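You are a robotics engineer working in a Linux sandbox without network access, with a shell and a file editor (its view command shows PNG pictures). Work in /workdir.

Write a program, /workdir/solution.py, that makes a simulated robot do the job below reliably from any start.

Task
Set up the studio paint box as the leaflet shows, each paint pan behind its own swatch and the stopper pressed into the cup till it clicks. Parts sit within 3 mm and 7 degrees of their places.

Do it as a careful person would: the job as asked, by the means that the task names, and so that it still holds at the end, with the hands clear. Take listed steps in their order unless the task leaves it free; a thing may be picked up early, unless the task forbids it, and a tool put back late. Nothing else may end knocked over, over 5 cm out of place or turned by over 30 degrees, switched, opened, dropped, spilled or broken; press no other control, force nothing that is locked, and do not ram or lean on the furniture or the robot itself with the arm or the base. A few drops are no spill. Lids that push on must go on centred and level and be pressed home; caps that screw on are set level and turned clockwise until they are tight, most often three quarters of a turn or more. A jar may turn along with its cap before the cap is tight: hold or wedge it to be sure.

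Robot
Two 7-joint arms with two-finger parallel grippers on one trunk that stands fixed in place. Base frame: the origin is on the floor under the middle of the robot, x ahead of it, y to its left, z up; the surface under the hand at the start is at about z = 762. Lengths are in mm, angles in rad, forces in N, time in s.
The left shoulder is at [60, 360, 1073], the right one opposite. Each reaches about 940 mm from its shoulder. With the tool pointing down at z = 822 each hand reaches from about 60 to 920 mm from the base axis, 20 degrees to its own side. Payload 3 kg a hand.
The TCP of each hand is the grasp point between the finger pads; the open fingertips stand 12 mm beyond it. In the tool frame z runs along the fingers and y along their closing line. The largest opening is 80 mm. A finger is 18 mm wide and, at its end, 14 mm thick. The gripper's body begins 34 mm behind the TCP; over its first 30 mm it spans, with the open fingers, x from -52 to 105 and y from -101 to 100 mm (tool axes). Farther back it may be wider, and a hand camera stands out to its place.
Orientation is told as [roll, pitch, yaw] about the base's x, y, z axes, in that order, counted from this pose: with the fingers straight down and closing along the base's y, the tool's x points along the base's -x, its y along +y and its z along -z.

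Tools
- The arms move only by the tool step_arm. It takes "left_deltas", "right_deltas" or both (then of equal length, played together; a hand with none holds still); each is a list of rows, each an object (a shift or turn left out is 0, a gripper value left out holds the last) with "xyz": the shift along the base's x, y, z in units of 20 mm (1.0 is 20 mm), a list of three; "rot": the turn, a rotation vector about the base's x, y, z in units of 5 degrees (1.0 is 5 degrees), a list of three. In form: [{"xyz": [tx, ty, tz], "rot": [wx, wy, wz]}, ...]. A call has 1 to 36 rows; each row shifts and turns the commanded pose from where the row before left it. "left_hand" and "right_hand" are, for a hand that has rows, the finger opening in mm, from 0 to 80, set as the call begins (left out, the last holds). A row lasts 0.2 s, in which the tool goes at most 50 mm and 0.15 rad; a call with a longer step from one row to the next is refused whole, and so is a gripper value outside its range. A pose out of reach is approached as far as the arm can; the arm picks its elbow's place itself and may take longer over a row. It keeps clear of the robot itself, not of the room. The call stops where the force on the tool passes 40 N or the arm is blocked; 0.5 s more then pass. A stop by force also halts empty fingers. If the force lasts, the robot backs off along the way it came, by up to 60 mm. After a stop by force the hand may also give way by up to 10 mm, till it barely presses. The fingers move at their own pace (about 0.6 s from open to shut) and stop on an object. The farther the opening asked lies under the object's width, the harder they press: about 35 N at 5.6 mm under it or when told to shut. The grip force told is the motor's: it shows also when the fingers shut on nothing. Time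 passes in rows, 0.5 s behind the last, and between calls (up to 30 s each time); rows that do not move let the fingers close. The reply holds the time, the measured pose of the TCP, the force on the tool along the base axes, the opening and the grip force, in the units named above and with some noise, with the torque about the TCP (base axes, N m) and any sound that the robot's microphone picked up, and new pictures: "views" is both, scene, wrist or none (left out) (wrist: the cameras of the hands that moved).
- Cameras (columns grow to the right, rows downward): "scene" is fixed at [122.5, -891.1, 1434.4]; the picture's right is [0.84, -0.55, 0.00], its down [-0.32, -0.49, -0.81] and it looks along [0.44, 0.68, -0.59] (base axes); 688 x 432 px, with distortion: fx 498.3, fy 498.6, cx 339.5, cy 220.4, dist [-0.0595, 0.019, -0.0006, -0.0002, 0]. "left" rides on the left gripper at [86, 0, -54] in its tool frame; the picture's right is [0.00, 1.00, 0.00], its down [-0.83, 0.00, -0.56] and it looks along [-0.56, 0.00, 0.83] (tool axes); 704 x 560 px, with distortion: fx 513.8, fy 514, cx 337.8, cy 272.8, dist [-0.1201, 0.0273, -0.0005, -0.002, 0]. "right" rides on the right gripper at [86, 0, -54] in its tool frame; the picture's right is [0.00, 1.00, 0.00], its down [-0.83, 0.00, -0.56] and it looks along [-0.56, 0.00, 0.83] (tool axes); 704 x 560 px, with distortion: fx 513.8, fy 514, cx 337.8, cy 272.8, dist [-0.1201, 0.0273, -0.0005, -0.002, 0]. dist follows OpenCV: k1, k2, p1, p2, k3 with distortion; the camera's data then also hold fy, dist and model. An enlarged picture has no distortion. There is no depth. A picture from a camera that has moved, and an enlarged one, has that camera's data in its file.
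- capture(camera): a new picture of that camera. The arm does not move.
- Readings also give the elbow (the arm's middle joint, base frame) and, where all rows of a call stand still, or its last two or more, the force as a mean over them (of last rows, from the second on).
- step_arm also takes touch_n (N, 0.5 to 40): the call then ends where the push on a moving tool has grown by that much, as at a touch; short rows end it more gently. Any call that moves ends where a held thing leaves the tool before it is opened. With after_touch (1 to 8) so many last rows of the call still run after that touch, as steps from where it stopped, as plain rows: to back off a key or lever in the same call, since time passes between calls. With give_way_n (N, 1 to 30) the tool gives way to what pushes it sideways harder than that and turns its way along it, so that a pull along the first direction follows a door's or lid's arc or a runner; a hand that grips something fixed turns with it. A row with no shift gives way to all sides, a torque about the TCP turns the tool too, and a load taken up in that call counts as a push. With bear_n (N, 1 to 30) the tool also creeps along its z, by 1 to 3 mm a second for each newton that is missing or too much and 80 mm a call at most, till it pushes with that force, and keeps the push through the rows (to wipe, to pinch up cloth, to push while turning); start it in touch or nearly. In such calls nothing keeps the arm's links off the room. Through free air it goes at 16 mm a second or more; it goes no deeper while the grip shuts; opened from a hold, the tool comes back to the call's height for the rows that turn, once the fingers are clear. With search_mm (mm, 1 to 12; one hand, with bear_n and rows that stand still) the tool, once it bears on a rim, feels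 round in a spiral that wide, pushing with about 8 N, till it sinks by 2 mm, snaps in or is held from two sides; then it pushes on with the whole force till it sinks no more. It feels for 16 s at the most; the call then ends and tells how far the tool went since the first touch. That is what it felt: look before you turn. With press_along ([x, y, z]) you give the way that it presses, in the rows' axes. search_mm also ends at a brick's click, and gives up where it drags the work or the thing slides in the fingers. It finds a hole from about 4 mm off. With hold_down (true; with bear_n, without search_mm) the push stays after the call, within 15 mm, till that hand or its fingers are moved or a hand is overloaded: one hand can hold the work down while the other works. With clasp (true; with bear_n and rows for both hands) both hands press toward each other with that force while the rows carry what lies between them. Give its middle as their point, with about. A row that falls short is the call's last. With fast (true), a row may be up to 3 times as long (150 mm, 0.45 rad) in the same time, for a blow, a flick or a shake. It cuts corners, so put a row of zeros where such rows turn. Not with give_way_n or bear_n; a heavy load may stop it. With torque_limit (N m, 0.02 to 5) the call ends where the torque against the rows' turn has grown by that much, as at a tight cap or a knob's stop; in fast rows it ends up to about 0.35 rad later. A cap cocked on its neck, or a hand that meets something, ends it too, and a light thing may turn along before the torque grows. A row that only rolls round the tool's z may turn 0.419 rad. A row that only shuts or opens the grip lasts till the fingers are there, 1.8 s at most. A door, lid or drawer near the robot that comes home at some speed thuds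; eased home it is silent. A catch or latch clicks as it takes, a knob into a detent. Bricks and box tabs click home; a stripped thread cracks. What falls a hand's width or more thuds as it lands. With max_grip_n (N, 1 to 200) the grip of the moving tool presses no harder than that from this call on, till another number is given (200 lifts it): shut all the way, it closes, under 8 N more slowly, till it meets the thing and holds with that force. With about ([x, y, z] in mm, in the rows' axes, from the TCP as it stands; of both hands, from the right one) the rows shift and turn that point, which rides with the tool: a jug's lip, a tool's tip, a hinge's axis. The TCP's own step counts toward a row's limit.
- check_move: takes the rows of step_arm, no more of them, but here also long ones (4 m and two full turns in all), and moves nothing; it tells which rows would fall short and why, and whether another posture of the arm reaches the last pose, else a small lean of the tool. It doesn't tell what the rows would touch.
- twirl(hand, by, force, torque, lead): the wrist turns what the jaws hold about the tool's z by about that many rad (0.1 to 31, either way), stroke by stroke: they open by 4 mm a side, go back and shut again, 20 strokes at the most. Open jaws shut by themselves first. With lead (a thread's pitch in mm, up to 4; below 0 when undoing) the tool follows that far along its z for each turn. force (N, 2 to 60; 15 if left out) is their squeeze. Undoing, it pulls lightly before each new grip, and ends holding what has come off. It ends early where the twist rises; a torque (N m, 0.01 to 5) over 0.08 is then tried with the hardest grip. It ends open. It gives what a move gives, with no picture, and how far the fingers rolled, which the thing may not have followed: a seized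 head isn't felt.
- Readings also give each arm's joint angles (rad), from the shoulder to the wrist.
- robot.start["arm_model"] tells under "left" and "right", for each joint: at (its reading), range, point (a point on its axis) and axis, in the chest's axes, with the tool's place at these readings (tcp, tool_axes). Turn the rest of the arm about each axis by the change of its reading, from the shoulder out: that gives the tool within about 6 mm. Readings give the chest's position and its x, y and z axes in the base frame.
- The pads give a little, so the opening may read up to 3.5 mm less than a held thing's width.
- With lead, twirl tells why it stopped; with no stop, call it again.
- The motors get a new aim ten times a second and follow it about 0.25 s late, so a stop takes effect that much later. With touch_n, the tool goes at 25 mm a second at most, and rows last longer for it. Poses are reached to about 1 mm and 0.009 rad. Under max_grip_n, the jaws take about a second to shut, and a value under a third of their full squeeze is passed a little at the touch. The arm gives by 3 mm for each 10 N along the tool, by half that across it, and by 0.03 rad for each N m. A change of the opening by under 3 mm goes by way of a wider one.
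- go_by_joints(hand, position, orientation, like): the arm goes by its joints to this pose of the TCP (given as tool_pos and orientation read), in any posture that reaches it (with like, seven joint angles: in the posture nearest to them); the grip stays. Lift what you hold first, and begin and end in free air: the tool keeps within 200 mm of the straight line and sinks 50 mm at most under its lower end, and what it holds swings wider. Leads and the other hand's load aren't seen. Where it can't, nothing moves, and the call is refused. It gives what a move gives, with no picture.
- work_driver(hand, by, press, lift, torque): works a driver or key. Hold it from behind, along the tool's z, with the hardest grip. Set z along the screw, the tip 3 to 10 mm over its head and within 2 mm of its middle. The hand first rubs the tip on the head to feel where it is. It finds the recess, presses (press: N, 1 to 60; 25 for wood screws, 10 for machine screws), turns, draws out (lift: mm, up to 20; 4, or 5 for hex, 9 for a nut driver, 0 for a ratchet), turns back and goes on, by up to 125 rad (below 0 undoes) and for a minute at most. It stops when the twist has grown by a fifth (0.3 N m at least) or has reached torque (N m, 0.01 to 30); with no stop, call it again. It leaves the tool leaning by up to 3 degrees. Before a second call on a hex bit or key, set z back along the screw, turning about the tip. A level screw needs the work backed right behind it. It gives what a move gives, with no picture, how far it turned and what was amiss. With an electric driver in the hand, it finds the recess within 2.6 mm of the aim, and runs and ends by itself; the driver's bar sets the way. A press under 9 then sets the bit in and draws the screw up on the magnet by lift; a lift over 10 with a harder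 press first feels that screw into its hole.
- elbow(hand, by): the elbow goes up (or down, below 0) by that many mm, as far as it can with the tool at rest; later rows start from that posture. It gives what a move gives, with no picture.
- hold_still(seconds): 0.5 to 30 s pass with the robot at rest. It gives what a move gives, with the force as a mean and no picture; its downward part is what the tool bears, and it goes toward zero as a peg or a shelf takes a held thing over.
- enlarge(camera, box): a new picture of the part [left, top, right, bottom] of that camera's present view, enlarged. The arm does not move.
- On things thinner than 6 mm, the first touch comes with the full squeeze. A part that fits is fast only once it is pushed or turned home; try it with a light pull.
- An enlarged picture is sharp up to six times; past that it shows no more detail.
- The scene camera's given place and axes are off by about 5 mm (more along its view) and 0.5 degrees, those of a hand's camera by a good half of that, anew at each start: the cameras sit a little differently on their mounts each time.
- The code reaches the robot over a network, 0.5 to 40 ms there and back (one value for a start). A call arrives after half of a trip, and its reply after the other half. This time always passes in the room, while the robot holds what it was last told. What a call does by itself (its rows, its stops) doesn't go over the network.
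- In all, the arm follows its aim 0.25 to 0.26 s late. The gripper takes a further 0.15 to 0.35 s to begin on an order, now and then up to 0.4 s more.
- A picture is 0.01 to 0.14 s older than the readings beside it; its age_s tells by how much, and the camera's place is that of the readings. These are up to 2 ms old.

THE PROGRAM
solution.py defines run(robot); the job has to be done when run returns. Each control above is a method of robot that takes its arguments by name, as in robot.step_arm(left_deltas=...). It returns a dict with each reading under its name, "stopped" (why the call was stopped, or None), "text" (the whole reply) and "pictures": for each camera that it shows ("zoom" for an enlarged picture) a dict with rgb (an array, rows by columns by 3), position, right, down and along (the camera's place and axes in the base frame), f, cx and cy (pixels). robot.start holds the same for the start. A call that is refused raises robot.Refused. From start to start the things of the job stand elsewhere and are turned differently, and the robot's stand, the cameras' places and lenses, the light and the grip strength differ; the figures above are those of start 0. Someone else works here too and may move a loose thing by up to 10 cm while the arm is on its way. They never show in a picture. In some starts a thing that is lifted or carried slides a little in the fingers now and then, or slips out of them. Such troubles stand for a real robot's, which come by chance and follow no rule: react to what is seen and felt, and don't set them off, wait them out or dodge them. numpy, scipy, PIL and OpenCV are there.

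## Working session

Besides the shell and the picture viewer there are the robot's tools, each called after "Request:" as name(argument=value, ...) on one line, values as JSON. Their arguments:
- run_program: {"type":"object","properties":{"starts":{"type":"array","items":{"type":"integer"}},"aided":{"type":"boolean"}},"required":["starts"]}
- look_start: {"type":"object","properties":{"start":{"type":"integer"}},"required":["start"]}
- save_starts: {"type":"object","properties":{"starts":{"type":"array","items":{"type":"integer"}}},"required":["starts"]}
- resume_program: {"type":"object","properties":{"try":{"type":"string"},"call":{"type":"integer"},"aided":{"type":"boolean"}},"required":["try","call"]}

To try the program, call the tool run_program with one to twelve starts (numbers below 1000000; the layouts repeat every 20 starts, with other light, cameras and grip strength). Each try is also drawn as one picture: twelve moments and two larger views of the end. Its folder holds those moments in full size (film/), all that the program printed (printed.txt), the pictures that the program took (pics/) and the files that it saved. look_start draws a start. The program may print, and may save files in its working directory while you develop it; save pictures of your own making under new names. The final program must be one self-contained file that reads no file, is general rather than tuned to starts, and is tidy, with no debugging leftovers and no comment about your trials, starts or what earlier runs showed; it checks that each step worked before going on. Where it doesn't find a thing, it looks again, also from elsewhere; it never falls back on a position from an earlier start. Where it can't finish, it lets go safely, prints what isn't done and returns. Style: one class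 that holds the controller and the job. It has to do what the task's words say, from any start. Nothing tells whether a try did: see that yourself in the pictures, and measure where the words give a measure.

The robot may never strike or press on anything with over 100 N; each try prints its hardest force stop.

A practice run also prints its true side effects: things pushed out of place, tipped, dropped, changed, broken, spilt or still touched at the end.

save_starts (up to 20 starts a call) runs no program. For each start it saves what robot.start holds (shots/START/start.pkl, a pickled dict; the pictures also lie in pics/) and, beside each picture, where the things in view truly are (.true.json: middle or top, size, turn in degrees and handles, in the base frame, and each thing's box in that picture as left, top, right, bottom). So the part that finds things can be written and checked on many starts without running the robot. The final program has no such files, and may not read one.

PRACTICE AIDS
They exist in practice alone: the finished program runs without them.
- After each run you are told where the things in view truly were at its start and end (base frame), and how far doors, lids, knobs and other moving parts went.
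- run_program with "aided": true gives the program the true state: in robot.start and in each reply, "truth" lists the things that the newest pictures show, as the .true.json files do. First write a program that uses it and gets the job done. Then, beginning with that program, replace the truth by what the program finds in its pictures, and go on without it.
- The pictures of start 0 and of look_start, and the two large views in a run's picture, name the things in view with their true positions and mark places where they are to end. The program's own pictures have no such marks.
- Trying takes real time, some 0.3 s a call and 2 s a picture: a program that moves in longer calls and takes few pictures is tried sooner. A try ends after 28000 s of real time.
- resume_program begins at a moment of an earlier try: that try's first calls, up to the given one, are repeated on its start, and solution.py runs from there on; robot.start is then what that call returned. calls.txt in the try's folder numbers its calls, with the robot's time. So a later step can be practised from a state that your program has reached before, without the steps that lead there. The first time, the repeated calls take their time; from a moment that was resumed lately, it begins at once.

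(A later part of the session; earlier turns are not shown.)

```bash
cd /workdir; cat src/job.py
```

```text
# ---------------------------------------------------------------- the job

REACH = 706             # longest stretch from shoulder to wrist that is planned with
ELBOW_UP = [-0.4, -0.45, 0, 2.7, 0, 0.9, -0.4]      # joint angles of an arm that stands aside
LOOK_BACK = 50          # how far the hand stands back from a grip to look at the part
CARRY = 28              # height of a carried part over the box
YIELD = 0.3             # how far the arm gives for each newton
HOVER = 14              # height of a part over its seat while it is measured in the fingers
LOOKOUTS = [(-270, 45), (300, 45), (0, -130), (-260, -120), (290, -120), (-270, 150), (330, 150),
            (0, 40), (-420, 20), (450, 20)]     # places round the box at which parts are looked for
SPOTS = list(product(range(-200, 201, 50), (-140, -190)))       # places in front of the box to set a part down


class Mishap(Exception):
    """A step did not go as planned."""


class PaintBoxJob:
    def __init__(self, robot):
        self.robot = robot
        self.parts = parts_in_order()
        *self.pans, _, self.cup, self.stopper, _ = self.parts
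        self.box = self.leaflet = None
        self.table = 762.0
        self.load = None        # the part in the fingers
        self.sounds = ""
        self.reply = robot.start
        self.arms = [self.describe_arm("right", -1), self.describe_arm("left", 1)]

    def run(self):
        try:
            self.get_ready()
            for _ in range(3):
                for part in self.parts:
                    if not part.home:
                        self.bring_home(part)
                if self.inspect():
                    break
        except (Mishap, self.robot.Refused) as trouble:
            print("Cannot go on:", trouble)
        self.stand_back()
        undone = [part.name for part in self.parts if not part.home]
        print("Not done: " + ", ".join(undone) if undone else "The paint box is set up.")

    # ------------------------------------------------------------ readings and motion

    def describe_arm(self, name, side):
        start = self.robot.start
        shot = start["pictures"][name]
        shoulder = np.add(start["chest position"], start["arm_model"][name]["point"][1])
        return Record(name=name, side=side, shoulder=shoulder, lens=camera_of(shot), parked=False, white=None,
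                      seen_from=self.reading(name), tints={part.name: part.tint for part in self.parts},
                      bias=shot["position"] - (self.reading(name) @ MOUNT)[:3, 3], drift=np.zeros(6), fix=pose())

    def reading(self, name):
        roll, pitch, yaw = np.degrees(self.reply[name + "_orientation"])
        return pose(self.reply[name + "_tool_pos"], yaw, pitch, roll) @ DOWN

    @property
    def tool(self):
        """The working hand's pose, as its camera's place tells it."""
        return advanced(self.reading(self.arm.name), self.arm.drift)

    @property
    def opening(self):
        return self.reply[self.arm.name + "_gripper_width"]

    def step(self, rows, opening=None, **options):
        """Play rows with the working hand and keep track of its load. Tells whether the call was stopped."""
        options[self.arm.name + "_deltas"] = rows
        if opening is not None:
            options[self.arm.name + "_hand"] = float(opening)
        self.reply = self.robot.step_arm(**options)
        self.sounds += self.reply.get("heard") or ""
        part = self.load
        if part:
            before, part.pose = part.pose, self.tool @ part.hold
            if self.opening < part.width - 5:       # a slip is felt late, so the part lies some way back
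                back = gap(part.pose, before)[:3]
                self.load, part.pose = None, pose(back * 65 / max(norm(back), 130)) @ part.pose
                self.lose(part, "slipped out of the fingers")
        return self.reply["stopped"] is not None

    def set_fingers(self, opening):
        self.step([{"xyz": [0, 0, 0]}] * 3, opening)

    def bearing(self, arm, point):
        return np.degrees(np.arctan2(point[1] - arm.shoulder[1], point[0] - arm.shoulder[0]))

    def coordinates(self, arm, tool):
        """A tool pose as place, lean and yaw, and how far that yaw is from the middle of the wrist's range."""
        upright = tool @ DOWN
        lean = np.cross((0, 0, 1), upright[:3, 2])
        lean *= np.radians(angle((0, 0, 1), upright[:3, 2])) / max(norm(lean), 1e-9)
        middle = self.bearing(arm, tool[:3, 3]) - 45 * arm.side
        twist = (heading(nudge(np.r_[0, 0, 0, -lean]) @ upright) - middle + 180) % 360 - 180
        return np.r_[tool[:3, 3], lean, middle + twist], twist

    def strain(self, arm, tool):
        """How awkward a pose is for an arm; infinite where it is out of reach."""
        coordinates, twist = self.coordinates(arm, tool)
        axis = tool[:3, 2]
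        flange = tool[:3, 3] - 207 * axis - arm.shoulder
        outward = flange - (flange @ axis) * axis
        stretch = norm(flange - 88 * outward / norm(outward))
        lean = norm(coordinates[3:6])
        if not 280 < stretch < REACH or abs(twist) > min(140, 175 - 110 * lean) or tool[0, 3] < 300:
            return np.inf
        return 2 * (stretch / REACH) ** 6 + 2 * (twist / 140) ** 2 + 6 * lean

    def path(self, way, stride):
        """Poses from the present one along some waypoints, at most a stride apart."""
        stops = [self.coordinates(self.arm, tool)[0] for tool in [self.tool, *way]]
        poses = []
        for a, b in zip(stops, stops[1:]):
            turn = norm(b[3:6] - a[3:6]) + np.radians(abs(b[6] - a[6]))
            for c in np.linspace(a, b, int(max(norm(b[:3] - a[:3]) / stride, turn / 0.14)) + 2)[1:]:
                poses.append(advanced(pose(c[:3], c[6]) @ DOWN, np.r_[0, 0, 0, c[3:6]]))
        return poses

    def move(self, *way, stride=40, rest=1, opening=None, **options):
        """Go along waypoints. Tells whether something stopped the hand."""
        poses = [self.tool] + self.path(way, stride)
        steps = [gap(a, b) for a, b in zip(poses, poses[1:])] + [np.zeros(6)] * rest
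        rows = [{"xyz": (s[:3] / 20).tolist(), "rot": (np.degrees(s[3:]) / 5).tolist()} for s in steps]
        return any(self.step(rows[k:k + 36], opening, **options) for k in range(0, len(rows), 36))

    def feel(self, goal, stride=1.5):
        """Go slowly to a pose, or until something is touched."""
        return self.move(goal, stride=stride, rest=0, touch_n=7)

    def settle(self, goal, within):
        """Come exactly to a pose nearby."""
        for _ in range(5):
            error = gap(self.tool, goal)
            if norm(error[:2]) < within and abs(error[2]) < 2 * within and norm(error[3:]) < 0.012:
                return
            if self.feel(goal, 5):
                break
        if distance(self.tool, goal) > 3:
            raise Mishap("the hand does not come to its place")

    def hand_solids(self, opening):
        return PALM + fingers(round(opening))

    def known_parts(self, *but):
        """Solids of the parts whose places are known."""
        return [s for part in self.parts if part.pose is not None and all(part is not other for other in but)
                for s in moved(part.shape.solids, part.pose)]

    def surroundings(self, *but):
        return self.known_parts(*but) + ([] if self.box is None else moved(BOX.solids, self.box))

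    def obstacles(self, floor, *but):
        """The surroundings, the leaflet with room to spare and all that lies under a floor."""
        solids = self.surroundings(*but) + [block((0, 1300), (-1000, 800), (floor - 100, floor))]
        if self.leaflet is not None:
            for shift in ((-3, -3, 0), (3, -3, 0)):
                solids += moved(LEAFLET.solids, self.leaflet @ pose(shift))
        return solids

    def travel(self, goal, opening=None):
        """Go to a pose in free air: straight if that is clear, else higher up or nearer the robot."""
        if opening is None and norm(gap(self.tool, goal) / (4, 4, 4, 0.03, 0.03, 0.03)) < 1:
            return
        body = self.hand_solids(max(self.opening, opening or 0))
        if self.load:
            body = body + moved(self.load.shape.solids, self.load.hold)
        around = self.obstacles(self.table + 25, self.load)
        ends = (self.tool, goal)
        top = max(end[2, 3] for end in ends)
        ways = [[goal]]
        for back, rise in sorted(product((0, 40, 80, 140), (0, 15, 40, 80, 140)), key=sum):
            a, b = (raised(end, top + rise - end[2, 3]) for end in ends)
            ways.append([a, *[pose((-back, 0, 0)) @ end for end in (a, b) if back], b, goal])
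        for way in ways:
            poses = [tool for tool in self.path(way, 12) if min(distance(tool, end) for end in ends) > 6]
            if all(apart(moved(body, tool), around, 2) for tool in poses):
                if self.move(*way, stride=30 if self.load else 45, rest=2, opening=opening):
                    raise Mishap("the hand was stopped on its way")
                return
        raise Mishap("there is no clear way")

    def contorted(self):
        """Whether the working arm's elbow has wandered far round, which costs it reach."""
        return abs(self.reply[self.arm.name + "_joint angles"][2]) > 1.0

    def park(self):
        """Stand aside, with the elbow up."""
        name, place = self.arm.name, [400, 500 * self.arm.side, 1000]
        self.travel(pose(place) @ DOWN)
        if self.contorted() and not self.load:
            try:
                self.reply = self.robot.go_by_joints(hand=name, position=place, orientation=[0, 0, 0], like=ELBOW_UP)
            except self.robot.Refused as refusal:
                print("The arm keeps its posture:", refusal)
        self.arm.parked = True

    def use(self, arm):
        """Work with one arm, the other standing aside."""
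        for other in self.arms:
            if other is not arm and not other.parked:
                self.arm = other
                self.park()
        self.arm = arm
        if self.contorted() and not self.load:
            self.park()
        arm.parked = False

    # ------------------------------------------------------------ looking

    def picture(self, of=None):
        """A view from the working hand, enlarged on some points if they are given."""
        arm = self.arm
        if of is None:
            shot = self.robot.capture(camera=arm.name)["pictures"][arm.name]
        else:
            size = np.array(arm.lens.rgb.shape[1::-1])
            uv = project(arm.lens, of, self.tool @ MOUNT @ arm.fix).clip(0, size)
            half = size * np.clip((np.ptp(uv, axis=0) / size).max() * 0.75, 0.1, 0.5)
            middle = ((uv.min(0) + uv.max(0)) / 2).clip(half, size - half)
            window = np.r_[middle - half, middle + half].astype(int).tolist()
            shot = self.robot.enlarge(camera=arm.name, box=window)["pictures"]["zoom"]
        view = camera_of(shot)
        view.mounted = pose(-arm.bias) @ view.eye
        view.eye = view.mounted @ arm.fix
        arm.drift = gap(self.reading(arm.name), view.mounted @ inv(MOUNT))
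        arm.seen_from = self.tool
        view.fingers = moved(fingers(round(self.opening)), self.tool)
        return view

    def viewpoint(self, arm, target, depth, turn, lean, roll=0):
        """The tool pose whose camera faces a target, its line of sight leaning from the vertical."""
        yaw = self.bearing(arm, target) - turn * arm.side
        eye = pose(yaw=yaw, pitch=CAMERA_TILT - lean) @ DOWN @ MOUNT @ pose(yaw=roll)
        eye[:3, 3] = target - depth * eye[:3, 2]
        return eye @ inv(MOUNT)

    def can_stand(self, arm, tool, around):
        return self.strain(arm, tool) < np.inf and apart(moved(self.hand_solids(80), tool), around, 15)

    def nearest_arms(self, target):
        return sorted(self.arms, key=lambda arm: norm(target - arm.shoulder) - 60 * (arm is self.arm))

    def aim(self, target, depth, turn=0, leans=(15, 25, 35, 45), arms=None):
        """Point a camera at a target. Tells whether one can be."""
        around = self.obstacles(self.table + 50)
        for arm, lean in product(arms or self.nearest_arms(target), leans):
            tool = self.viewpoint(arm, target, depth, turn, lean)
            if self.can_stand(arm, tool, around):
                self.use(arm)
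                self.travel(tool, None if self.load else 80)
                return True
        return False

    def see_box(self, view):
        """Measure the box by its labels. Tells whether the picture shows it."""
        others = self.known_parts()
        fits = [] if self.box is None else [refine(BOX, self.box, [view], others)]
        if not fits or fits[0].score < 0.7:
            guesses = sightings(BOX, view, self.table + BOX_HEIGHT, 3)
            fits = [fit for fit in (refine(BOX, guess.pose, [view], others) for guess in guesses) if fit.share > 0.4]
        fit = max(fits, key=lambda fit: fit.score, default=None)
        if fit is None or fit.score < 0.6:
            return False
        self.put_box(fit.pose)
        return True

    def put_box(self, T):
        if self.box is not None:
            for part in self.parts:
                if part.home:
                    part.pose = T @ inv(self.box) @ part.pose
        self.box = T

    def find_box(self, arms=None):
        places = [(x, y, self.table) for y in (-200, 50, -450) for x in (630, 450, 800)]
        for target in places if self.box is None else [self.box[:3, 3], *places]:
            if self.aim(np.array(target), 430, leans=(30, 40), arms=arms) and self.see_box(self.picture()):
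                return
        raise Mishap("the box is not to be seen")

    def find_leaflet(self):
        places = np.array(list(product(range(-200, 201, 5), range(90, 300, 4), [0.0])))
        for u, depth in ((70, 480), (0, 520), (140, 440), (-70, 520)):
            target = apply(self.box, (u, 150, 40))
            turn = self.bearing(self.arm, target) * self.arm.side
            if self.aim(target, depth, turn, (55, 65), [self.arm]):
                view = self.picture()
                ground = apply(pose((*self.box[:2, 3], self.table), -90), places + (u, 0, 0))
                guess = brightest_outline(LEAFLET, view, ground, range(-102, -77, 2))
                fit = refine(LEAFLET, guess, [view], self.surroundings(), (6, 4, 2, 1.5))
                if fit.score > 0.5:
                    self.leaflet = fit.pose
                    return
        raise Mishap("the leaflet is not to be seen")

    def varied_views(self, arm, targets, settings, count):
        """Tool poses that look at some targets from directions that differ as much as an arm allows."""
        around = self.obstacles(self.table + 70)
        tools = [self.viewpoint(arm, target, *setting) for target, setting in product(targets, settings)]
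        tools = [tool for tool in tools if tilt(tool @ DOWN) < 30 and self.can_stand(arm, tool, around)]
< truncated lines 306-577 >
..., 2, 2] < -0.6))}
            for cost, k, play in sorted((strain + (6 - play) / 2, k, play)
                                        for k, strain in strains.items() if strain < np.inf for play in (6, 4, 2.5)):
                opening = min(grip.width + 2 * play, 80)
                if all(apart(moved(self.hand_solids(opening), backed(tools[k], by)), around, 0.7)
                       for by in (0, 15, 30, LOOK_BACK)):
                    found.append(Record(arm=arm, grip=grip, turn=turns[k], tool=tools[k], opening=opening,
                                        cost=cost + grip.cost))
                    break
        return sorted(found, key=lambda hold: hold.cost)

    def carry(self, part, holds, T, floor):
        """The easiest way, if any, to have the part at T with the same arm and grip as one of some holds."""
        ends = self.holds(part, T, floor, [(hold.arm, hold.grip) for hold in holds])
        return min((Record(pick=hold, put=end, cost=hold.cost + end.cost, spot=None)
                    for hold in holds for end in ends if end.arm is hold.arm and end.grip is hold.grip),
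                   key=lambda carry: carry.cost, default=None)

    def free_spots(self, part, lean):
        """Poses on the table with room round them, the part leaning by some angle; those on its way come first."""
        around, seat = self.surroundings(part), self.box @ part.seat
        places = sorted((pose(apply(self.box, (u, v, -BOX_HEIGHT))) for u, v in SPOTS),
                        key=lambda place: distance(place, part.pose) + distance(place, seat))
        attitudes = [pose(**{axis: side * lean}) for axis in ("roll", "pitch") for side in (-1, 1)] if lean else STAY
        for place, yaw, attitude in product(places, (0, 60, -60), attitudes):
            spot = place @ pose(yaw=heading(seat) + yaw) @ attitude
            spot = raised(spot, self.table - lowest(part.shape.solids, spot))
            if apart(moved(part.shape.solids, spot), around, 20):
                yield spot

    def relay(self, part, picks, puts=None):
        """How to set a part down on a free spot: upright and in reach of some puts, or else nearer upright."""
        present = 15 * round(tilt(part.pose) / 15) if part.shape.tumbled else 0
        for lean in range(max(present - 90, 0), present + 1, 15):
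            plans = []
            for spot in self.free_spots(part, lean):
                plan = self.carry(part, picks, spot, self.table - 1)
                onward = self.carry(part, puts, spot, self.table - 1) if plan and puts and not lean else plan
                if onward:
                    plan.spot = spot
                    plan.cost += onward.cost + distance(spot, part.pose) / 200
                    plans.append(plan)
                if len(plans) == 10:
                    break
            if plans:
                return min(plans, key=lambda plan: plan.cost)
        return None

    def plan(self, part, aside=False, ignoring=()):
        """How to move a part: to its seat if one grip does it, else to a spot where it is gripped anew."""
        shape, lying = part.shape, part.pose
        if tilt(lying) < 3:
            lying = pose(lying[:3, 3], heading(lying))
        floor = min(lowest(shape.solids, lying), self.table + 10) - 1
        seat = raised(self.box @ part.seat, 3 if shape is BRUSH else 0.5)
        puts = self.holds(part, seat, self.table, product(self.arms, shape.grips))[:4]
        usual = tilt(lying) < 30 and len(part.tried) < 2
        for grips in ([shape.grips] if usual else []) + [shape.grips + shape.spare_grips]:
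            picks = self.holds(part, lying, floor, product(self.arms, grips), ignoring)
            plans = [None if aside else self.carry(part, picks, seat, self.table)]
            if picks and puts and (plans[0] is None or plans[0].cost > 12):
                plans.append(self.relay(part, picks, None if aside else puts))
            if any(plans):
                return min(filter(None, plans), key=lambda plan: plan.cost)
        return None

    def plan_drag(self, part):
        """The arm, its pose on the brush and the stroke that draw the brush lengthwise to where it can be gripped."""
        lying = pose(part.pose[:3, 3], heading(part.pose))
        floor = lowest(BRUSH.solids, lying) - 1
        around = self.obstacles(floor, part)
        for by in (-50, 50, -80, 80, -110, 110):
            way = [lying @ pose((along, 0, 0)) for along in np.linspace(0, by, 7)]
            if not (all(apart(moved(BRUSH.solids, raised(T, 1)), around, -3) for T in way)
                    and self.holds(part, way[-1], floor, product(self.arms, BRUSH.spare_grips))):
                continue
            for touch, arm in product(BRUSH_TOUCHES, self.nearest_arms(lying[:3, 3])):
                tools = [lying @ touch @ pose((0, along, 0)) for along in np.linspace(-40, 40, 7)]
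                tools.sort(key=lambda tool: by * tool[:3, 3] @ lying[:3, 0])
                if all(self.strain(arm, tool) < np.inf and apart(moved(self.hand_solids(5), tool), around, 1)
                       for tool in tools):
                    return Record(arm=arm, tool=tools[0], stroke=pose(gap(tools[0], tools[-1])[:3]))
        return None

    # ------------------------------------------------------------ handling

    def approach(self, pick):
        self.use(pick.arm)
        self.travel(backed(pick.tool, LOOK_BACK), 80 if self.opening < 70 else None)

    def grasp(self, part, aside):
        """Plan a part's move, look at it closely and take it. Gives the plan."""
        strayed = part.shape is BRUSH and part.last_seen is not None
        if strayed:
            self.measure_strayed(part)
        plan = self.plan(part, aside)
        if plan and not (strayed or has_fallen(part.shape, part.pose)):     # those have been seen from three sides
            self.approach(plan.pick)
            if not self.measure(part, part.pose):
                self.lose(part, "is not where it was")
            plan = self.plan(part, aside)
        if plan is None:
            return None
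        pick = plan.pick
        part.tried.append(pick.tool)
        self.approach(pick)
        if distance(self.tool, backed(pick.tool, LOOK_BACK)) > 10:
            raise Mishap(f"the arm does not reach the {part.name}")
        if distance(self.tool, self.arm.seen_from) > 30:
            self.picture()                      # for the hand's exact pose
        top = apply(inv(pick.tool) @ part.pose, corners(part.shape.solids))[:, 2].min()
        over = backed(pick.tool, FINGERTIP - top + 6)
        self.move(backed(pick.tool, LOOK_BACK - 10), over, stride=20, opening=pick.opening)
        self.settle(over, 0.8)
        touched = self.feel(pick.tool, 2)
        if distance(self.tool, pick.tool) > 3.5:
            self.lose(part, "cannot be reached round")
        push = max(self.reply[self.arm.name + "_contact_force"][2], 0)
        if touched or push > 1.5:
            self.move(raised(self.tool, 1 + YIELD * push), rest=0)
        self.set_fingers(0)
        if not -4 < self.opening - pick.grip.width < 2:
            self.set_fingers(pick.opening)
            self.lose(part, "is not between the fingers")
        part.hold, part.width, part.home, self.load = inv(pick.grip.pose), self.opening, False, part
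        part.tried.clear()
        part.pose = self.tool @ part.hold
        return plan

    def aloft(self, part, T, least=0):
        """The tool pose that holds the part at carrying height over T."""
        return raised(T, max(self.box[2, 3] + CARRY - lowest(part.shape.solids, T), least)) @ inv(part.hold)

    def lift(self, part):
        if self.move(raised(self.tool, 10), self.aloft(part, part.pose, 20), stride=10, rest=0):
            raise Mishap(f"the {part.name} does not come up")

    def check_box(self, part, turn):
        """With the part on its way, measure the box from over the labels nearest its seat."""
        tool = self.aloft(part, self.box @ part.seat @ turn, 20)
        u, v, _ = apply(inv(self.box), tool[:3, 3])
        shift = self.box[:3, :3] @ (np.clip(u, -116, 25) - u, np.clip(v, -46, 0) - v, 0)
        self.travel(pose(shift) @ tool)
        if not self.see_box(self.picture()):
            self.find_box([self.arm])

    def lower(self, part, T):
        """Bring the part over T and down by touch. Gives how far over T it has stopped."""
        def tool(height):
            return raised(T @ inv(part.hold), height)

        self.travel(self.aloft(part, T, HOVER + 6))
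        self.feel(tool(HOVER), 5)
        self.measure_in_fingers(part)
        self.settle(tool(POCKET_DEPTH + 3), 0.5)
        self.feel(tool(-3))
        return part.pose[2, 3] - T[2, 3]

    def press(self):
        """Push the stopper home. Tells whether it has clicked."""
        for force in (15, 30):
            self.step([{"xyz": [0, 0, 0]}] * (force // 2), bear_n=force)
            if "snap" in self.sounds or "click" in self.sounds:
                return True
        return False

    def let_go(self, opening):
        self.load = None
        self.set_fingers(opening)
        self.move(backed(self.tool, 20), backed(self.tool, LOOK_BACK), stride=10, rest=2)

    def sits_right(self, part):
        """Whether a part, as last measured, is in its seat."""
        seat = self.box @ part.seat
        askew = min(max(angle((seat @ turn)[:3, k], part.pose[:3, k]) for k in part.shape.axes)
                    for turn in part.shape.turns)
        off = gap(seat, part.pose)
        return norm(off[:2]) < 2.2 and abs(off[2]) < 3 and askew < 5

    def set_down(self, part, plan):
        """Put the part on a spot. One that is let go leaning falls onto its next side and has to be found again."""
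        spot = plan.spot @ plan.put.turn
        self.travel(self.aloft(part, spot, 20))
        self.feel(raised(spot @ inv(part.hold), 10), 5)
        self.feel(raised(spot @ inv(part.hold), -6))
        self.let_go(min(plan.put.opening, part.width + 9))
        if tilt(plan.spot) > 1 or not self.measure(part, part.pose):
            self.forget(part)

    def seat(self, part, plan):
        """Put the part in its seat and see that it sits right."""
        self.sounds = ""
        for _ in range(3):
            self.check_box(part, plan.put.turn)
            if self.lower(part, self.box @ part.seat @ plan.put.turn) < (7 if part.shape is STOPPER else 4):
                break
            self.lift(part)
        else:
            raise Mishap(f"the {part.name} does not go into its seat")
        fast = part.shape is not STOPPER or self.press()
        self.let_go(min(plan.put.opening, part.width + 9))
        if not self.measure(part, part.pose):
            self.lose(part, "is not where it was let go")
        part.home = fast and self.sits_right(part)

    def transfer(self, part, aside=False):
        """Move a part once. Tells whether there was a way to."""
        plan = self.grasp(part, aside)
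        if plan:
            self.lift(part)
            (self.seat if plan.spot is None else self.set_down)(part, plan)
        return plan is not None

    def clear_round(self, part):
        """Move aside a loose neighbour that keeps the hand from a part. Tells whether there was one."""
        loose = [other for other in self.parts if other is not part and other.pose is not None and not other.home]
        loose = sorted(loose, key=lambda other: distance(other.pose, part.pose))[:3]
        return any(self.plan(part, ignoring=group) and any(self.transfer(other, aside=True) for other in group)
                   for group in [[other] for other in loose] + [loose])

    def drag_out(self, part):
        """Draw the brush, under the fingertips, out of a gap too narrow for a grip. Tells whether it can be."""
        plan = self.plan_drag(part) if part.shape is BRUSH else None
        if plan:
            self.use(plan.arm)
            self.travel(backed(plan.tool, LOOK_BACK), 5)
            self.picture()                      # for the hand's exact pose
            self.settle(backed(plan.tool, 10), 0.8)
            if self.feel(backed(plan.tool, -3)):
                self.move(plan.stroke @ self.tool, stride=5, bear_n=5)
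            self.move(backed(self.tool, LOOK_BACK), stride=10)
            self.forget(part)
        return plan is not None

    def make_safe(self):
        """Set down what the hand holds and draw the hand back."""
        part = self.load
        if part:
            self.lift(part)
            held = Record(arm=self.arm, grip=Record(pose=inv(part.hold), width=part.width, cost=0), cost=0)
            plan = self.relay(part, [held])
            if plan:
                self.set_down(part, plan)
            else:
                self.feel(raised(self.tool, self.table - 3 - lowest(part.shape.solids, part.pose)), 2)
                self.let_go(min(part.width + 9, 80))
                self.forget(part)
        room = lowest(self.hand_solids(self.opening), self.tool) - self.table
        if room < 75:
            self.move(raised(self.tool, 75 - room), stride=15)

    def bring_home(self, part):
        for _ in range(12):
            try:
                self.make_safe()
                if part.pose is None:
                    self.find_again(part)
                if part.pose is None:
                    break
                if not (self.transfer(part) or self.clear_round(part) or self.drag_out(part)):
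                    self.lose(part, "cannot be gripped where it lies")
            except Mishap as trouble:
                print("Trying again:", trouble)
            if part.home:
                return
        raise Mishap(f"the {part.name} cannot be put in its place")

    # ------------------------------------------------------------ before and after

    def get_ready(self):
        self.find_box([self.arms[0]])
        self.table = self.box[2, 3] - BOX_HEIGHT
        self.find_leaflet()
        for arm in self.arms:
            self.use(arm)
            self.calibrate()
            self.table = self.box[2, 3] - BOX_HEIGHT
        self.search(self.parts, self.lookouts())

    def inspect(self):
        """Look at every part once more; the cup is told by the stopper in it. Tells whether all are in their seats."""
        if not (self.aim(apply(self.box, (0, 20, 0)), 320) and self.see_box(self.picture())):
            self.find_box()
        for part in self.parts[::-1]:
            if part is self.cup and self.stopper.home:
                continue
            if not self.measure(part, self.box @ part.seat):
                self.forget(part)
            part.home = part.pose is not None and self.sits_right(part)
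        return all(part.home for part in self.parts)

    def stand_back(self):
        for action in (self.make_safe, self.park):
            try:
                action()
            except (Mishap, self.robot.Refused) as trouble:
                print("While standing back:", trouble)


def run(robot):
    PaintBoxJob(robot).run()
```

```bash
cd /workdir; sed -n 300,580p src/job.py
```

```text
    def varied_views(self, arm, targets, settings, count):
        """Tool poses that look at some targets from directions that differ as much as an arm allows."""
        around = self.obstacles(self.table + 70)
        tools = [self.viewpoint(arm, target, *setting) for target, setting in product(targets, settings)]
        tools = [tool for tool in tools if tilt(tool @ DOWN) < 30 and self.can_stand(arm, tool, around)]
        chosen = tools[:1]
        while len(chosen) < min(count, len(tools)):
            chosen.append(max(tools, key=lambda tool: min(
                norm(gap(tool, other) / (350, 350, 350, 1, 1, 1)) for other in chosen)))
        return sorted(chosen, key=lambda tool: -arm.side * self.coordinates(arm, tool)[1])

    def survey(self, target, depth, of=None):
        """Pictures of a target from three sides, enlarged on some points if they are given."""
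        settings = list(product([depth], (30, 0, 60, -30, 90, -55, 115), (35, 45, 22)))
        for arm in self.nearest_arms(target):
            tools = self.varied_views(arm, [target], settings, 3)
            if len(tools) == 3:
                self.use(arm)
                views = []
                for tool in tools:
                    self.travel(tool, 80)
                    views.append(self.picture(of))
                return views
        return []

    def calibrate(self):
        """Find how the working hand's camera sits on its mount, and what it takes for white."""
        settings = list(product((180, 270), (0, -50, 45, 90), (20, 38, 55), (0, -35, 35)))
        for _ in range(3):
            views, edges = [], []
            for tool in self.varied_views(self.arm, apply(self.box, [(-85, -45, 0), (0, -45, 0)]), settings, 7):
                self.travel(tool, 80)
                view = self.picture()
                if self.see_box(view):
                    views.append(view)
                    edges.append(find_edges(BOX, self.box, view, (), 0.7))
            if len(views) >= 4:
                def residual(x):
                    return np.concatenate([misfit(found, self.box @ nudge(x[:6]), found.view.mounted @ nudge(x[6:]))
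                                           for found in edges])
                weight, x = np.concatenate([found.weight for found in edges]), np.zeros(12)
                for soft in (3, 1, 0.5):
                    x = solve(residual, weight, (10, 10, 10, 0.1, 0.1, 0.1, 3, 3, 3, 0.006, 0.006, 0.006), soft, x)
                if np.percentile(abs(residual(x))[weight > 0.5], 90) < 0.7:
                    self.arm.fix = nudge(x[6:])
                    self.put_box(self.box @ nudge(x[:6]))
                    if self.read_swatches(views):
                        return
            self.find_box([self.arm])
        raise Mishap("the camera cannot be calibrated")

    def read_swatches(self, views):
        """Give each pan the tint of its swatch, taken against the paper on both sides. Tells whether all show."""
        whites = []
        for view in views:
            view.eye = view.mounted @ self.arm.fix
        for pan, (u, v) in zip(self.pans, SWATCHES):
            swatch = apply(self.box, circle(3, 0.4, (u, v)))
            paper = apply(self.box, [(u + side, v + along, 0.4) for side in (-14.2, 14.2) for along in (-6, -4, -2)])
            colours = [(colour_at(view, swatch), colour_at(view, paper)) for view in views
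                       if visible(view, np.vstack([swatch, paper])).all()]
            if not colours:
                return False
            self.arm.tints[pan.name] = np.median([colour / white for colour, white in colours], 0)
            whites += [white for _, white in colours]
        self.arm.white = np.median(whites, 0)
        return True

    def unlikeness(self, part, colours, brightness=0.3):
        return colour_gap(colours, self.arm.white * self.arm.tints[part.name], brightness)

    def name_by_colour(self, shape, T, view, others):
        """The part of some shape whose colour shows at a pose, if any. Paint is taken against the pan's white rim."""
        if shape is PAN or shape is WHITE_PAN:
            paint, rim = apply(T, PAN_PAINT), apply(T, PAN_RIM)
            shown = visible(view, paint, others) & visible(view, rim, others)
            colours = self.arm.white * colours_at(view, paint) / np.maximum(colours_at(view, rim), 1)
            gaps = [(self.unlikeness(pan, np.median(colours[shown], 0), 0.6), pan) for pan in self.pans if shown.any()]
        else:
            face = apply(T, shape.face)
            shown = visible(view, face, others)
            gaps = [(self.unlikeness(part, colours_at(view, face))[shown].mean(), part)
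                    for part in self.parts if part.shape is shape and shown.any()]
        unlike, part = min(gaps, key=lambda pair: pair[0], default=(np.inf, None))
        return part if unlike < 0.5 and part.shape is shape else None

    def recognise(self, shape, guess, others):
        """Look closely for a shape near a pose. Gives the fit, with the part that is there, if any."""
        view = self.picture(apply(guess, corners(shape.solids)))
        upright = refine(shape, guess, [view], others, freedom=UPRIGHT)
        free = refine(shape, upright.pose, [view], others)
        fit = free if free.score > upright.score + 0.03 else upright
        fit.part = self.name_by_colour(shape, fit.pose, view, others) if fit.score > 0.6 and fit.share > 0.25 else None
        fit.view = view
        return fit

    def over_box(self, points, margin=0):
        return (abs(apply(inv(self.box), points)[..., :2]) < np.add(BOX_HALF, margin)).all(-1)

    def rests(self, part, T):
        """Whether a pose is at a height at which a part can lie: on the table, a tray, the box or a part in it."""
        middle = apply(T, corners(part.shape.solids)).mean(0)
        least = BOX_HEIGHT - POCKET_DEPTH if self.over_box(middle, -15) else 0
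        most = BOX_HEIGHT + (32 if part is self.stopper else 16) if self.over_box(middle, 25) else 30
        return least - 5 < lowest(part.shape.solids, T) - self.table < most

    def off_colour(self, part, T, view, others):
        """How far the colours within a part's outline are from those that it would show at some pose."""
        inner = apply(T, part.shape.tumbled.inner)
        colours = colours_at(view, inner)
        gaps = self.unlikeness(part, colours)
        if part.shape is PAN:
            painted = hidden(inner, view.eye[:3, 3], moved(PAINT_LAYER, T), 0)
            gaps = np.where(painted, gaps, colour_gap(colours, self.arm.white))
        elif part.shape is WHITE_PAN and angle(T[:3, 2], view.eye[:3, 3] - T[:3, 3]) < 80:
            gaps += -0.15 if shows_seam(view, T, *PAN_SEAM) else 0.15
        return gaps[visible(view, inner, others)]

    def likelihood(self, part, views, lattice):
        """How well each point of a lattice does for a part's middle, by the room and by the colours there."""
        floor = self.table + 5 + (BOX_HEIGHT - POCKET_DEPTH) * self.over_box(lattice)
        taken = [heights(lattice, s).max(-1) < 2 for s in self.known_parts(part)
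                 if norm(s.points.mean(0) - lattice.mean((0, 1, 2))) < 150]
        colours = np.array([colours_at(view, lattice) for view in views])
        unlike = self.unlikeness(part, colours)
        if part.shape is PAN:
            unlike = np.minimum(unlike, colour_gap(colours, self.arm.white))
        return -uniform_filter(unlike.clip(0, 0.6).mean(0), (1, 5, 5)) - np.any([lattice[..., 2] < floor, *taken], 0)

    def fit_tumbled(self, part, views, centre, span, rise, guesses=()):
        """The best fit, round some point, of a part that may lie any way up; None if there is no good one."""
        shape, others = part.shape.tumbled, self.surroundings(part)
        lattice = np.array([level_grid(centre + (0, 0, z), span, GRAIN) for z in np.arange(-rise, rise + 1, GRAIN)])
        bonus = self.likelihood(part, views, lattice)
        if bonus.max() > -0.3:
            guesses = [*guesses, *tumbled_sightings(shape, views, lattice, bonus, 24)]
        fits = [refine(shape, guess, views, others, (2.5, 1.5, 1, 0.7, 0.6)) for guess in guesses]
        fits = [fit for fit in fits if fit.share > 0.25 and self.rests(part, fit.pose)]
        for fit in fits:
            fit.merit = fit.score - np.concatenate(
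                [[0.5], *[self.off_colour(part, fit.pose, view, others) for view in views]]).mean()
        return max((fit for fit in fits if fit.merit > 0.35), key=lambda fit: fit.merit, default=None)

    def measure_tumbled(self, part, guess):
        """Look closely, from three sides, at a part that may lie any way up. Tells whether it is there."""
        middle = apply(guess, part.shape.tumbled.middle)
        views = self.survey(middle, 220, apply(guess, corners(part.shape.solids)))
        fit = views and self.fit_tumbled(part, views, middle, 8, 8, [guess])
        if fit:
            part.pose = fit.pose
        return bool(fit)

    def measure_strayed(self, part):
        """Look from three sides at a brush that has strayed, for it may lean on something."""
        views, others = self.survey(part.pose[:3, 3], 260), self.surroundings(part)
        fit = max((refine(BRUSH, part.pose @ pose((0, 0, z), pitch=pitch), views, others, (8, 5, 3, 1.5, 1, 0.6))
                   for z, pitch in product((0, -7, 7, 14), (0, -7, 7, -14, 14))), key=lambda fit: fit.score)
        if fit.score < 0.6:
            self.lose(part, "is not where it was")
        part.pose = fit.pose

    def measure(self, part, guess):
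        """Look closely at where a part should stand. Tells whether it is there."""
        fit = self.recognise(part.shape, guess, self.surroundings(part))
        if fit.part is part:
            part.pose = fit.pose
        return fit.part is part

    def measure_in_fingers(self, part):
        """See how the part sits in the fingers, for it may have slid."""
        view = self.picture(apply(part.pose, corners(part.shape.solids)))
        if part.shape is WHITE_PAN:     # before the white labels, its edges along the dark pads are needed too
            view.fingers = moved(fingers(round(self.opening) + 3), self.tool)
        others = self.surroundings(part)
        fits = [refine(part.shape, part.pose, [view], others, (1.5, 1, 0.7, 0.6))]
        for x, z, pitch in product((0, -5, 5), (0, 4), (0, -12, 12)):
            if fits[-1].score > 0.9:
                break
            slid = pose((x, 0, 8 + z), pitch=pitch) @ pose((0, 0, -8))
            fits.append(refine(part.shape, self.tool @ slid @ part.hold, [view], others))
        fit = max(fits, key=lambda fit: fit.score)
        if fit.score < 0.45:
            raise Mishap(f"the {part.name} does not sit in the fingers as it should")
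        part.hold, part.pose = inv(self.tool) @ fit.pose, fit.pose

    def vacant(self, T):
        return all(part.pose is None or distance(part.pose, T) > 15 for part in self.parts)

    def leads(self, shape, view, on_box):
        """Poses in a wide view at which a loose part of some shape may lie, by its outline and its colour."""
        parts, leads = [part for part in self.parts if part.shape is shape and not part.home], []
        level = self.table + (BOX_HEIGHT + 3 if on_box else 12) - lowest(shape.solids, pose())
        for guess in sightings(shape, view, level, 24) if parts else []:
            colours = colours_at(view, np.array([apply(guess.pose @ slide, shape.face) for slide in shape.slides]))
            unlike = np.min([self.unlikeness(part, colours).mean(-1) + 0.1 * (part.pose is not None)
                             for part in parts], 0)
            leads.append(Record(shape=shape, pose=guess.pose @ shape.slides[unlike.argmin()],
                                merit=guess.score - unlike.min()))
        return [lead for lead in leads
                if lead.merit > 0.42 and self.over_box(lead.pose[:3, 3], 10 if on_box else -10) == on_box]

    def convinces(self, fit):
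        """Whether a fit is good enough to take a part as found."""
        part = fit.part
        if part is None or part.home or has_fallen(part.shape, fit.pose) or not self.rests(part, fit.pose):
            return False
        if fit.share < 0.45 or fit.score < (0.75 if part.pose is None else 0.85):
            return False
        if part.shape is WHITE_PAN:     # only the seam round its paint tells it from a pan that lies upside down
            return shows_seam(fit.view, fit.pose, *PAN_SEAM)
        if part.shape is BRUSH:         # the other brushes on the desk have longer handles
            butt = apply(fit.pose, [(-84, 0, 0), (-94, 0, 0)])
            return visible(fit.view, butt).all() and colour_gap(*colours_at(fit.view, butt)) > 0.2
        return True

    def scan(self, view):
        """Find, in a wide view, the upright loose parts that lie where none is known to."""
        lost = [part.shape for part in self.parts if part.pose is None and part.last_seen is not None]
        leads = [lead for shape in SHAPES for lead in self.leads(shape, view, False)]
        leads += [lead for shape in lost for lead in self.leads(shape, view, True)]
        settled, misses = [], 0
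        for lead in sorted(leads, key=lambda lead: -lead.merit):
            if misses < 4 and self.vacant(lead.pose) and any(part.pose is None for part in self.parts):
                fit = self.recognise(lead.shape, lead.pose, self.surroundings())
                if self.convinces(fit) and fit.part.name not in settled:
                    fit.part.pose = fit.pose
                    settled.append(fit.part.name)
                else:
                    misses += 1

    def search(self, parts, targets, turns=(0, 50)):
        """Look at place after place until the given parts are found standing."""
        for turn, target in product(turns, targets):
            if any(part.pose is None for part in parts) and self.aim(target, 330, turn):
                self.scan(self.picture())

    def rummage(self, part, target):
        """Look round a place, square by square, for a part that has fallen over."""
        views, fits = self.survey(target, 280), []
        for shift in product((0, -80, 80), repeat=2) if views else []:
            fits += filter(None, [self.fit_tumbled(part, views, target + (*shift, 0), 42, 28)])
            if fits and fits[-1].merit > 0.7:
                break
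        for fit in sorted(fits, key=lambda fit: -fit.merit)[:2]:
            if self.measure_tumbled(part, fit.pose):
                break

    def lookouts(self):
        return apply(self.box, [(u, v, -15) for u, v in LOOKOUTS])

    def find_again(self, part):
        """Look for a missing part round where it was last seen, and then everywhere."""
        for shift in () if part.last_seen is None else ((0, 0), (0, 170), (0, -170), (-150, 0), (150, 0)):
            target = np.r_[part.last_seen[:2] + shift, self.box[2, 3] + 10]
            self.search([part], [target], (0, 70))
            if part.pose is None and part.shape.tumbled:
                self.rummage(part, target)
        self.search([part], self.lookouts())

    def forget(self, part):
        part.last_seen, part.pose, part.home = part.pose[:3, 3], None, False

    def lose(self, part, how):
        self.forget(part)
        raise Mishap(f"the {part.name} {how}")

    # ------------------------------------------------------------ planning

    def holds(self, part, T, floor, ways, ignoring=()):
        """For some pairs of arm and grip, the easiest clear way to have the fingers round a part that lies at T."""
        around, found = self.obstacles(floor, part, *ignoring), []
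        turns = np.array(part.shape.turns)
        for arm, grip in ways:
            tools = T @ turns @ grip.pose
            above = (tools[:, 2, :3] @ corners(self.hand_solids(grip.width)).T).min(1) + tools[:, 2, 3] > floor
            strains = {k: self.strain(arm, tools[k]) + 3 * sum(alike(tools[k], tool) for tool in part.tried)
                       for k in np.flatnonzero(above & (tools[:, 2, 2] < -0.6))}
            for cost, k, play in sorted((strain + (6 - play) / 2, k, play)
                                        for k, strain in strains.items() if strain < np.inf for play in (6, 4, 2.5)):
                opening = min(grip.width + 2 * play, 80)
```

```bash
cd /workdir; cat src/shapes.py; cat dev/sec.sh; grep -n "DROP\|RESULT\|Not done\|Cannot" runs/018_start201/log.txt | cut -c1-200; grep -n "DROP\|RESULT\|Not done\|Cannot" runs/018_start214/log.txt | cut -c1-200
```

```text
# ---------------------------------------------------------------- the hand

DOWN = np.diag([-1.0, 1.0, -1.0, 1.0])          # the tool's axes with the fingers straight down
CAMERA_TILT = 34.18
MOUNT = pose((86, 0, -54), pitch=-CAMERA_TILT) @ pose(yaw=90)
FINGERTIP = 11.7                                # beyond the TCP
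PALM = [solid(ring(20, 90, 0, -34), ring(22, 101, 0, -46), ring(28, 101, 0, -150)),
        block((20, 107), (-17, 17), (-105, -47)),
        block((-52, 0), (-18, 18), (-80, -44)),
        solid(ring(55, 55, 5, -105), ring(55, 55, 5, -260))]


@lru_cache(maxsize=None)
def fingers(opening):
    pad = ((0, FINGERTIP), (15, FINGERTIP), (17, -6), (0, -7))
    shank = ((5, -7), (17, -6), (26, -21), (26, -34), (8, -34))
    return [solid([(x, side * (opening / 2 + y), z) for x in (-9.3, 9.3) for y, z in profile])
            for side in (-1, 1) for profile in (pad, shank)]


def grip(height, yaw, width, cost, pitch=0, roll=0, shift=0, depth=0):
    """A way to hold a part: the fingertips go some depth past a height over its base, shifted along the pads."""
    tool = pose((0, 0, height), yaw) @ pose((shift, 0, 0), pitch=pitch, roll=roll) @ DOWN
    return Record(pose=backed(tool, FINGERTIP - depth), width=width, cost=cost)


def top_grips(height, widths, shifts=(0,), pitches=(0, -15, 15), rolls=(0,)):
    """Grips on an upright part; its widths are given by the hand's yaw. A part yields to fingers that are rolled."""
    return [grip(height + 9 * abs(np.sin(np.radians(pitch))) + width / 2 * abs(np.sin(np.radians(roll))) / 2,
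                 yaw, width, (abs(pitch) + abs(shift)) / 4 + abs(roll), pitch, roll, shift)
            for (yaw, width), pitch, roll, shift in product(widths.items(), pitches, rolls, shifts)]


def round_grips(height, widths, depths):
    """Grips from all round, for a part that has fallen over."""
    return [grip(height, yaw, width, 3 + k, pitch, depth=depth)
            for (yaw, width), pitch, (k, depth) in product(widths.items(), range(-165, 181, 15), enumerate(depths))]


def flat_grips(height, yaws):
    """Grips on the top and the base of a part that lies on its side."""
    return [grip(height / 2, yaw, height, 8, roll=roll, depth=-4) for yaw, roll in product(yaws, (-90, 90))]


# ---------------------------------------------------------------- the things
# A shape has solids, and for the pictures: marks (edges on its surface), the contrast of its silhouette,
# the outline of its top with the grain and yaws at which that is searched for, and the spread of its pose
# about a guess. A part also has a face that shows its colours, slides that its outline leaves in doubt,
# turns that leave it the same, axes that have to lie as in its seat, and grips.

POCKET_DEPTH = 8
POCKETS = [(-116 + 31 * i, v) for v in (18, -46) for i in range(6)]
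SWATCHES = [(u, v - 28.65) for u, v in POCKETS]
LABELS = marks(*[(ring(93, 9.5, 0, 0.4, (-38.5, v - 31.45)), -1) for v in (18, -46)],
               *[(ring(12.5, 5.6, 1, 0.4, at), 1) for at in SWATCHES[:-1]])
BOX_HALF, BOX_HEIGHT = (140, 88), 25.5
CRADLES = [block((u - 4.5, u + 4.5), (61, 79), (0, 15)) for u in (-85, 5)]
BOX = Record(solids=[solid(ring(*BOX_HALF, 0, 0), ring(*BOX_HALF, 0, -BOX_HEIGHT)), *CRADLES],
             marks=LABELS, silhouette=None, outline=LABELS, grain=2.0, yaws=np.arange(-150, -30, 2.0),
             spread=(8, 8, 8, 0.02, 0.02, 0.1))

BOARD = apply(pose((0, 0, 8), roll=60), ring(210, 148.5, 0, 0, (0, 148.5)))
LEAFLET = Record(solids=[solid(BOARD, BOARD * (1, 1, 0))], marks=marks((BOARD, -1)), silhouette=None,
                 spread=(8, 8, 0.3, 0.001, 0.001, 0.03))

STAY = [pose()]
HALF_TURNS = [pose(), pose(yaw=180)]
ALL_TURNS = [pose(yaw=yaw) for yaw in range(0, 360, 15)]

PAN = Record(solids=[solid(ring(17.4, 11.4, 1, 0), ring(19, 13, 2, 1.4), ring(19, 13, 2, 16.2), ring(18, 12, 1.5, 17))],
             marks=marks((ring(17.8, 11.8, 1.5, 17), 1)), silhouette=-1,
             outline=marks((ring(18.3, 12.3, 2, 17), 0)), grain=1.2, yaws=np.arange(0, 180, 6.0),
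             face=circle(8, 17), slides=STAY, spread=(8, 8, 8, 0.04, 0.04, 0.15),
             turns=HALF_TURNS, axes=(0, 2), grips=top_grips(10, {90: 38, 0: 26}, (0, -5, 5)),
             spare_grips=round_grips(8.5, {90: 38, 0: 26}, (-2, -5)) + flat_grips(17, range(0, 180, 15))
             + top_grips(9, {90: 38, 0: 26}, (0, -7, 7), rolls=(-8, 8)))
PAN_RIM = trace(ring(18.4, 12.4, 2, 16.6), 3)[0]
PAN_PAINT = PAN_RIM * (0.83, 0.75, 1)
PAN_SEAM = PAN.marks[:2]
PAINT_LAYER = [block((-17.8, 17.8), (-11.8, 11.8), (16.9, 17))]
WHITE_PAN = Record(**{**vars(PAN), "marks": marks((ring(18.9, 12.9, 2, 16.3), -1))})

DISH_TOP = marks((ring(32, 21, 4, 18), -1), *[(ring(12.4, 16.4, 5.5, 17.8, (x, 0)), 1) for x in (-14.75, 14.75)])
DISH = Record(solids=[solid(ring(30.5, 19.5, 2.5, 0), ring(32, 21, 4, 1.5), ring(32, 21, 4, 18))],
              marks=DISH_TOP, silhouette=-1, outline=DISH_TOP, grain=1.8, yaws=np.arange(0, 180, 5.0),
              face=ring(29.5, 19, 4, 18), slides=STAY, spread=(8, 8, 8, 0.04, 0.04, 0.15),
              turns=HALF_TURNS, axes=(0, 2), grips=top_grips(10, {0: 42, 90: 64}, (0, -7, 7)),
              spare_grips=round_grips(9, {0: 42, 90: 64}, (-2, -5)) + flat_grips(18, range(0, 180, 15))
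              + top_grips(7, {0: 42}, (0, -20, 20), range(-30, 31, 15), (0, -7, 7))
              + top_grips(5, {90: 64}, (0, -10, 10), rolls=(-7, 7, -12, 12)))

CUP_RIM = marks((circle(21, 38), -1), (circle(18.8, 38), 1))
CUP = Record(solids=[solid(circle(19.8, 0), circle(21, 1.2), circle(21, 38))],
             marks=CUP_RIM, silhouette=-1, outline=CUP_RIM, grain=1.0, yaws=[0],
             face=circle(20, 38), slides=STAY, spread=(8, 8, 8, 0.04, 0.04, 1e-5),
             turns=ALL_TURNS, axes=(2,), grips=top_grips(24, {0: 42}),
             spare_grips=round_grips(19, {0: 42}, (6,)) + flat_grips(38, [0]))

STOPPER = Record(solids=[solid(circle(16, 0), circle(17.6, 2), circle(17.6, 7)),
                         solid(circle(21.5, 7.4), circle(21.5, 11), circle(20.5, 12)),
                         solid(circle(8, 12), circle(8, 23.8), circle(7, 24.8))],
                 marks=None, silhouette=0, outline=marks((circle(21.5, 9.5), 0)), grain=1.5, yaws=[0],
                 face=circle(15, 12), slides=STAY, spread=(8, 8, 8, 0.04, 0.04, 1e-5),
                 turns=ALL_TURNS, axes=(2,), grips=top_grips(13.5, {0: 16}),
                 spare_grips=round_grips(9.5, {0: 43}, (5,)) + round_grips(19.5, {0: 16}, (4,)))

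BRUSH_PROFILE = [(-88, 2.8), (-80, 4.5), (42.3, 4.5), (64.3, 3.5), (70.5, 3.7), (88, 0.3)]
BRUSH_BANDS = [(x, tint) for xs, tint in (((-85, -60, -30, 0, 20, 39), (0.2, 0.28, 0.45)),
                                          ((46, 53, 61), (0.6, 0.6, 0.6)),
                                          ((68, 73, 78), (0.33, 0.21, 0.11))) for x in xs]
BRUSH = Record(solids=[solid(*[circle(r, x)[:, [2, 0, 1]] for x, r in BRUSH_PROFILE[a:b]])
                       for a, b in ((0, 3), (2, 4), (3, 6))],
               marks=None, silhouette=0,
               outline=marks((ring(64, 4.5, 0, 0), 0)), grain=1.8, yaws=np.arange(0, 180, 2.5),
               face=[(x, 0, 0) for x, _ in BRUSH_BANDS],
               slides=[turn @ pose((x, 0, 0)) for turn in HALF_TURNS for x in range(-20, 70, 2)],
               spread=(8, 4, 4, 1e-5, 0.03, 0.1),
               turns=[pose(roll=roll) for roll in range(-24, 25, 4)], axes=(0,),
               grips=[Record(pose=backed(pose((-14, 0, 0), yaw) @ DOWN, depth), width=9, cost=cost)
                      for yaw in (0, 180) for depth, cost in ((3, 0), (8, 2))],
               spare_grips=[grip(height + abs(pitch) / 7, yaw, 9, 3 + abs(x + 14) / 20 + abs(pitch) / 10, pitch,
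                                 shift=-x if yaw else x)
                            for yaw, x in product((0, 180), range(-70, 35, 16))
                            for pitch, height in product((0, -35, 35), (-3.7, -2))])
BRUSH_TOUCHES = [pose((x, 0, 0), slant) @ grip(3, yaw, 0, 0, pitch, shift=shift).pose       # fingertips on its handle
                 for pitch, shift, slant, x, yaw in product((0, -15, 15), sorted(range(-8, 9, 2), key=abs),
                                                            (0, -2, 2), (-15, 0), (-90, 90))]


def tumbled(shape, creases, attitudes):
    """A shape as it is looked for when it may lie any way up, with the creases of its underside."""
    columns = zip(*[edges for edges in (shape.marks, marks(*[(loop, 0) for loop in creases])) if edges])
    inner = np.vstack([0.6 * s.points + 0.4 * s.points.mean(0) for s in shape.solids])
    return Record(solids=shape.solids, marks=[np.concatenate(column) for column in columns], inner=inner,
                  silhouette=shape.silhouette, spread=(8, 8, 8, 0.2, 0.2, 0.2), attitudes=attitudes,
                  middle=(0, 0, corners(shape.solids)[:, 2].mean()))


def has_fallen(shape, T):
    return shape.tumbled is not None and tilt(T) > 10


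ROLLS = [pose(roll=roll) for roll in range(0, 181, 15)]
TUMBLES = ROLLS + [pose(pitch=pitch, roll=roll) for pitch in range(15, 180, 15) for roll in (0, 90)]
PAN.tumbled = tumbled(PAN, [ring(18.8, 12.8, 2, 1.2)], TUMBLES)
WHITE_PAN.tumbled = tumbled(WHITE_PAN, [ring(18.8, 12.8, 2, 1.2)], TUMBLES)
DISH.tumbled = tumbled(DISH, [ring(31.8, 20.8, 4, 1.3)], TUMBLES)
CUP.tumbled = tumbled(CUP, [circle(20.8, 1)], ROLLS)
STOPPER.tumbled = tumbled(STOPPER, [circle(17.4, 1.8)], ROLLS)
BRUSH.tumbled = None

SHAPES = (PAN, WHITE_PAN, DISH, CUP, STOPPER, BRUSH)
UPRIGHT = (1, 1, 1, 0.05, 0.05, 1)      # shares of the spread for a part that is taken to stand level

PAINTS = ("yellow", "orange", "red", "pink", "purple", "blue", "teal", "green", "beige", "brown", "black", "white")


def parts_in_order():
    """The parts in the leaflet's order. A seat is a pose in the box's frame; a tint is a colour against white."""
    rows = [(paint + " pan", WHITE_PAN if paint == "white" else PAN, pose((u, v, -POCKET_DEPTH), 90), None)
            for paint, (u, v) in zip(PAINTS, POCKETS)]
    rows += [("dish", DISH, pose((98, -50, -POCKET_DEPTH)), (0.9, 0.9, 0.9)),
             ("cup", CUP, pose((98, 18, -POCKET_DEPTH)), (0.7, 0.7, 0.7)),
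             ("stopper", STOPPER, pose((98, 18, 30.6 - POCKET_DEPTH)), (0.17, 0.38, 0.37)),
             ("brush", BRUSH, pose((-40, 70, 12.5)), [tint for _, tint in BRUSH_BANDS])]
    return [Record(name=name, shape=shape, seat=seat, tint=tint, pose=None, last_seen=None, home=False, tried=[])
            for name, shape, seat, tint in rows]
#!/bin/bash
# sec.sh run_start pattern count [width]
f=$(ls -d /workdir/runs/$1*)/log.txt; n=$(grep -n "$2" $f | head -1 | cut -d: -f1); echo "######## $1 $2"
sed -n "$n,\$p" $f | grep -v -E "missing|scan |  box .* True" | head -$3 | sed -E 's/ t[0-9]+ r[0-9]+\]/]/; s/ +/ /g' | cut -c1-${4:-170}
267:[445 t621 r1087] DROP 0 (-134.6 27.9 33.2 y0.0 t12.1) [ -5.1 -19.3  -0. ]
375:Not done: brush
290:[474 t721 r1182] DROP 0 (-164.0 31.1 32.3 y1.4 t11.9) [ -5.3 -19.3   0. ]
312:[525 t813 r1312] DROP 1 (-23.2 -11.1 22.8 y-0.2 t11.7) [0. 0. 0.]
345:[596 t973 r1558] DROP 2 (-157.5 28.6 33.4 y1.3 t12.1) [ -5.3 -19.3  -0. ]
702:Not done: brush
```

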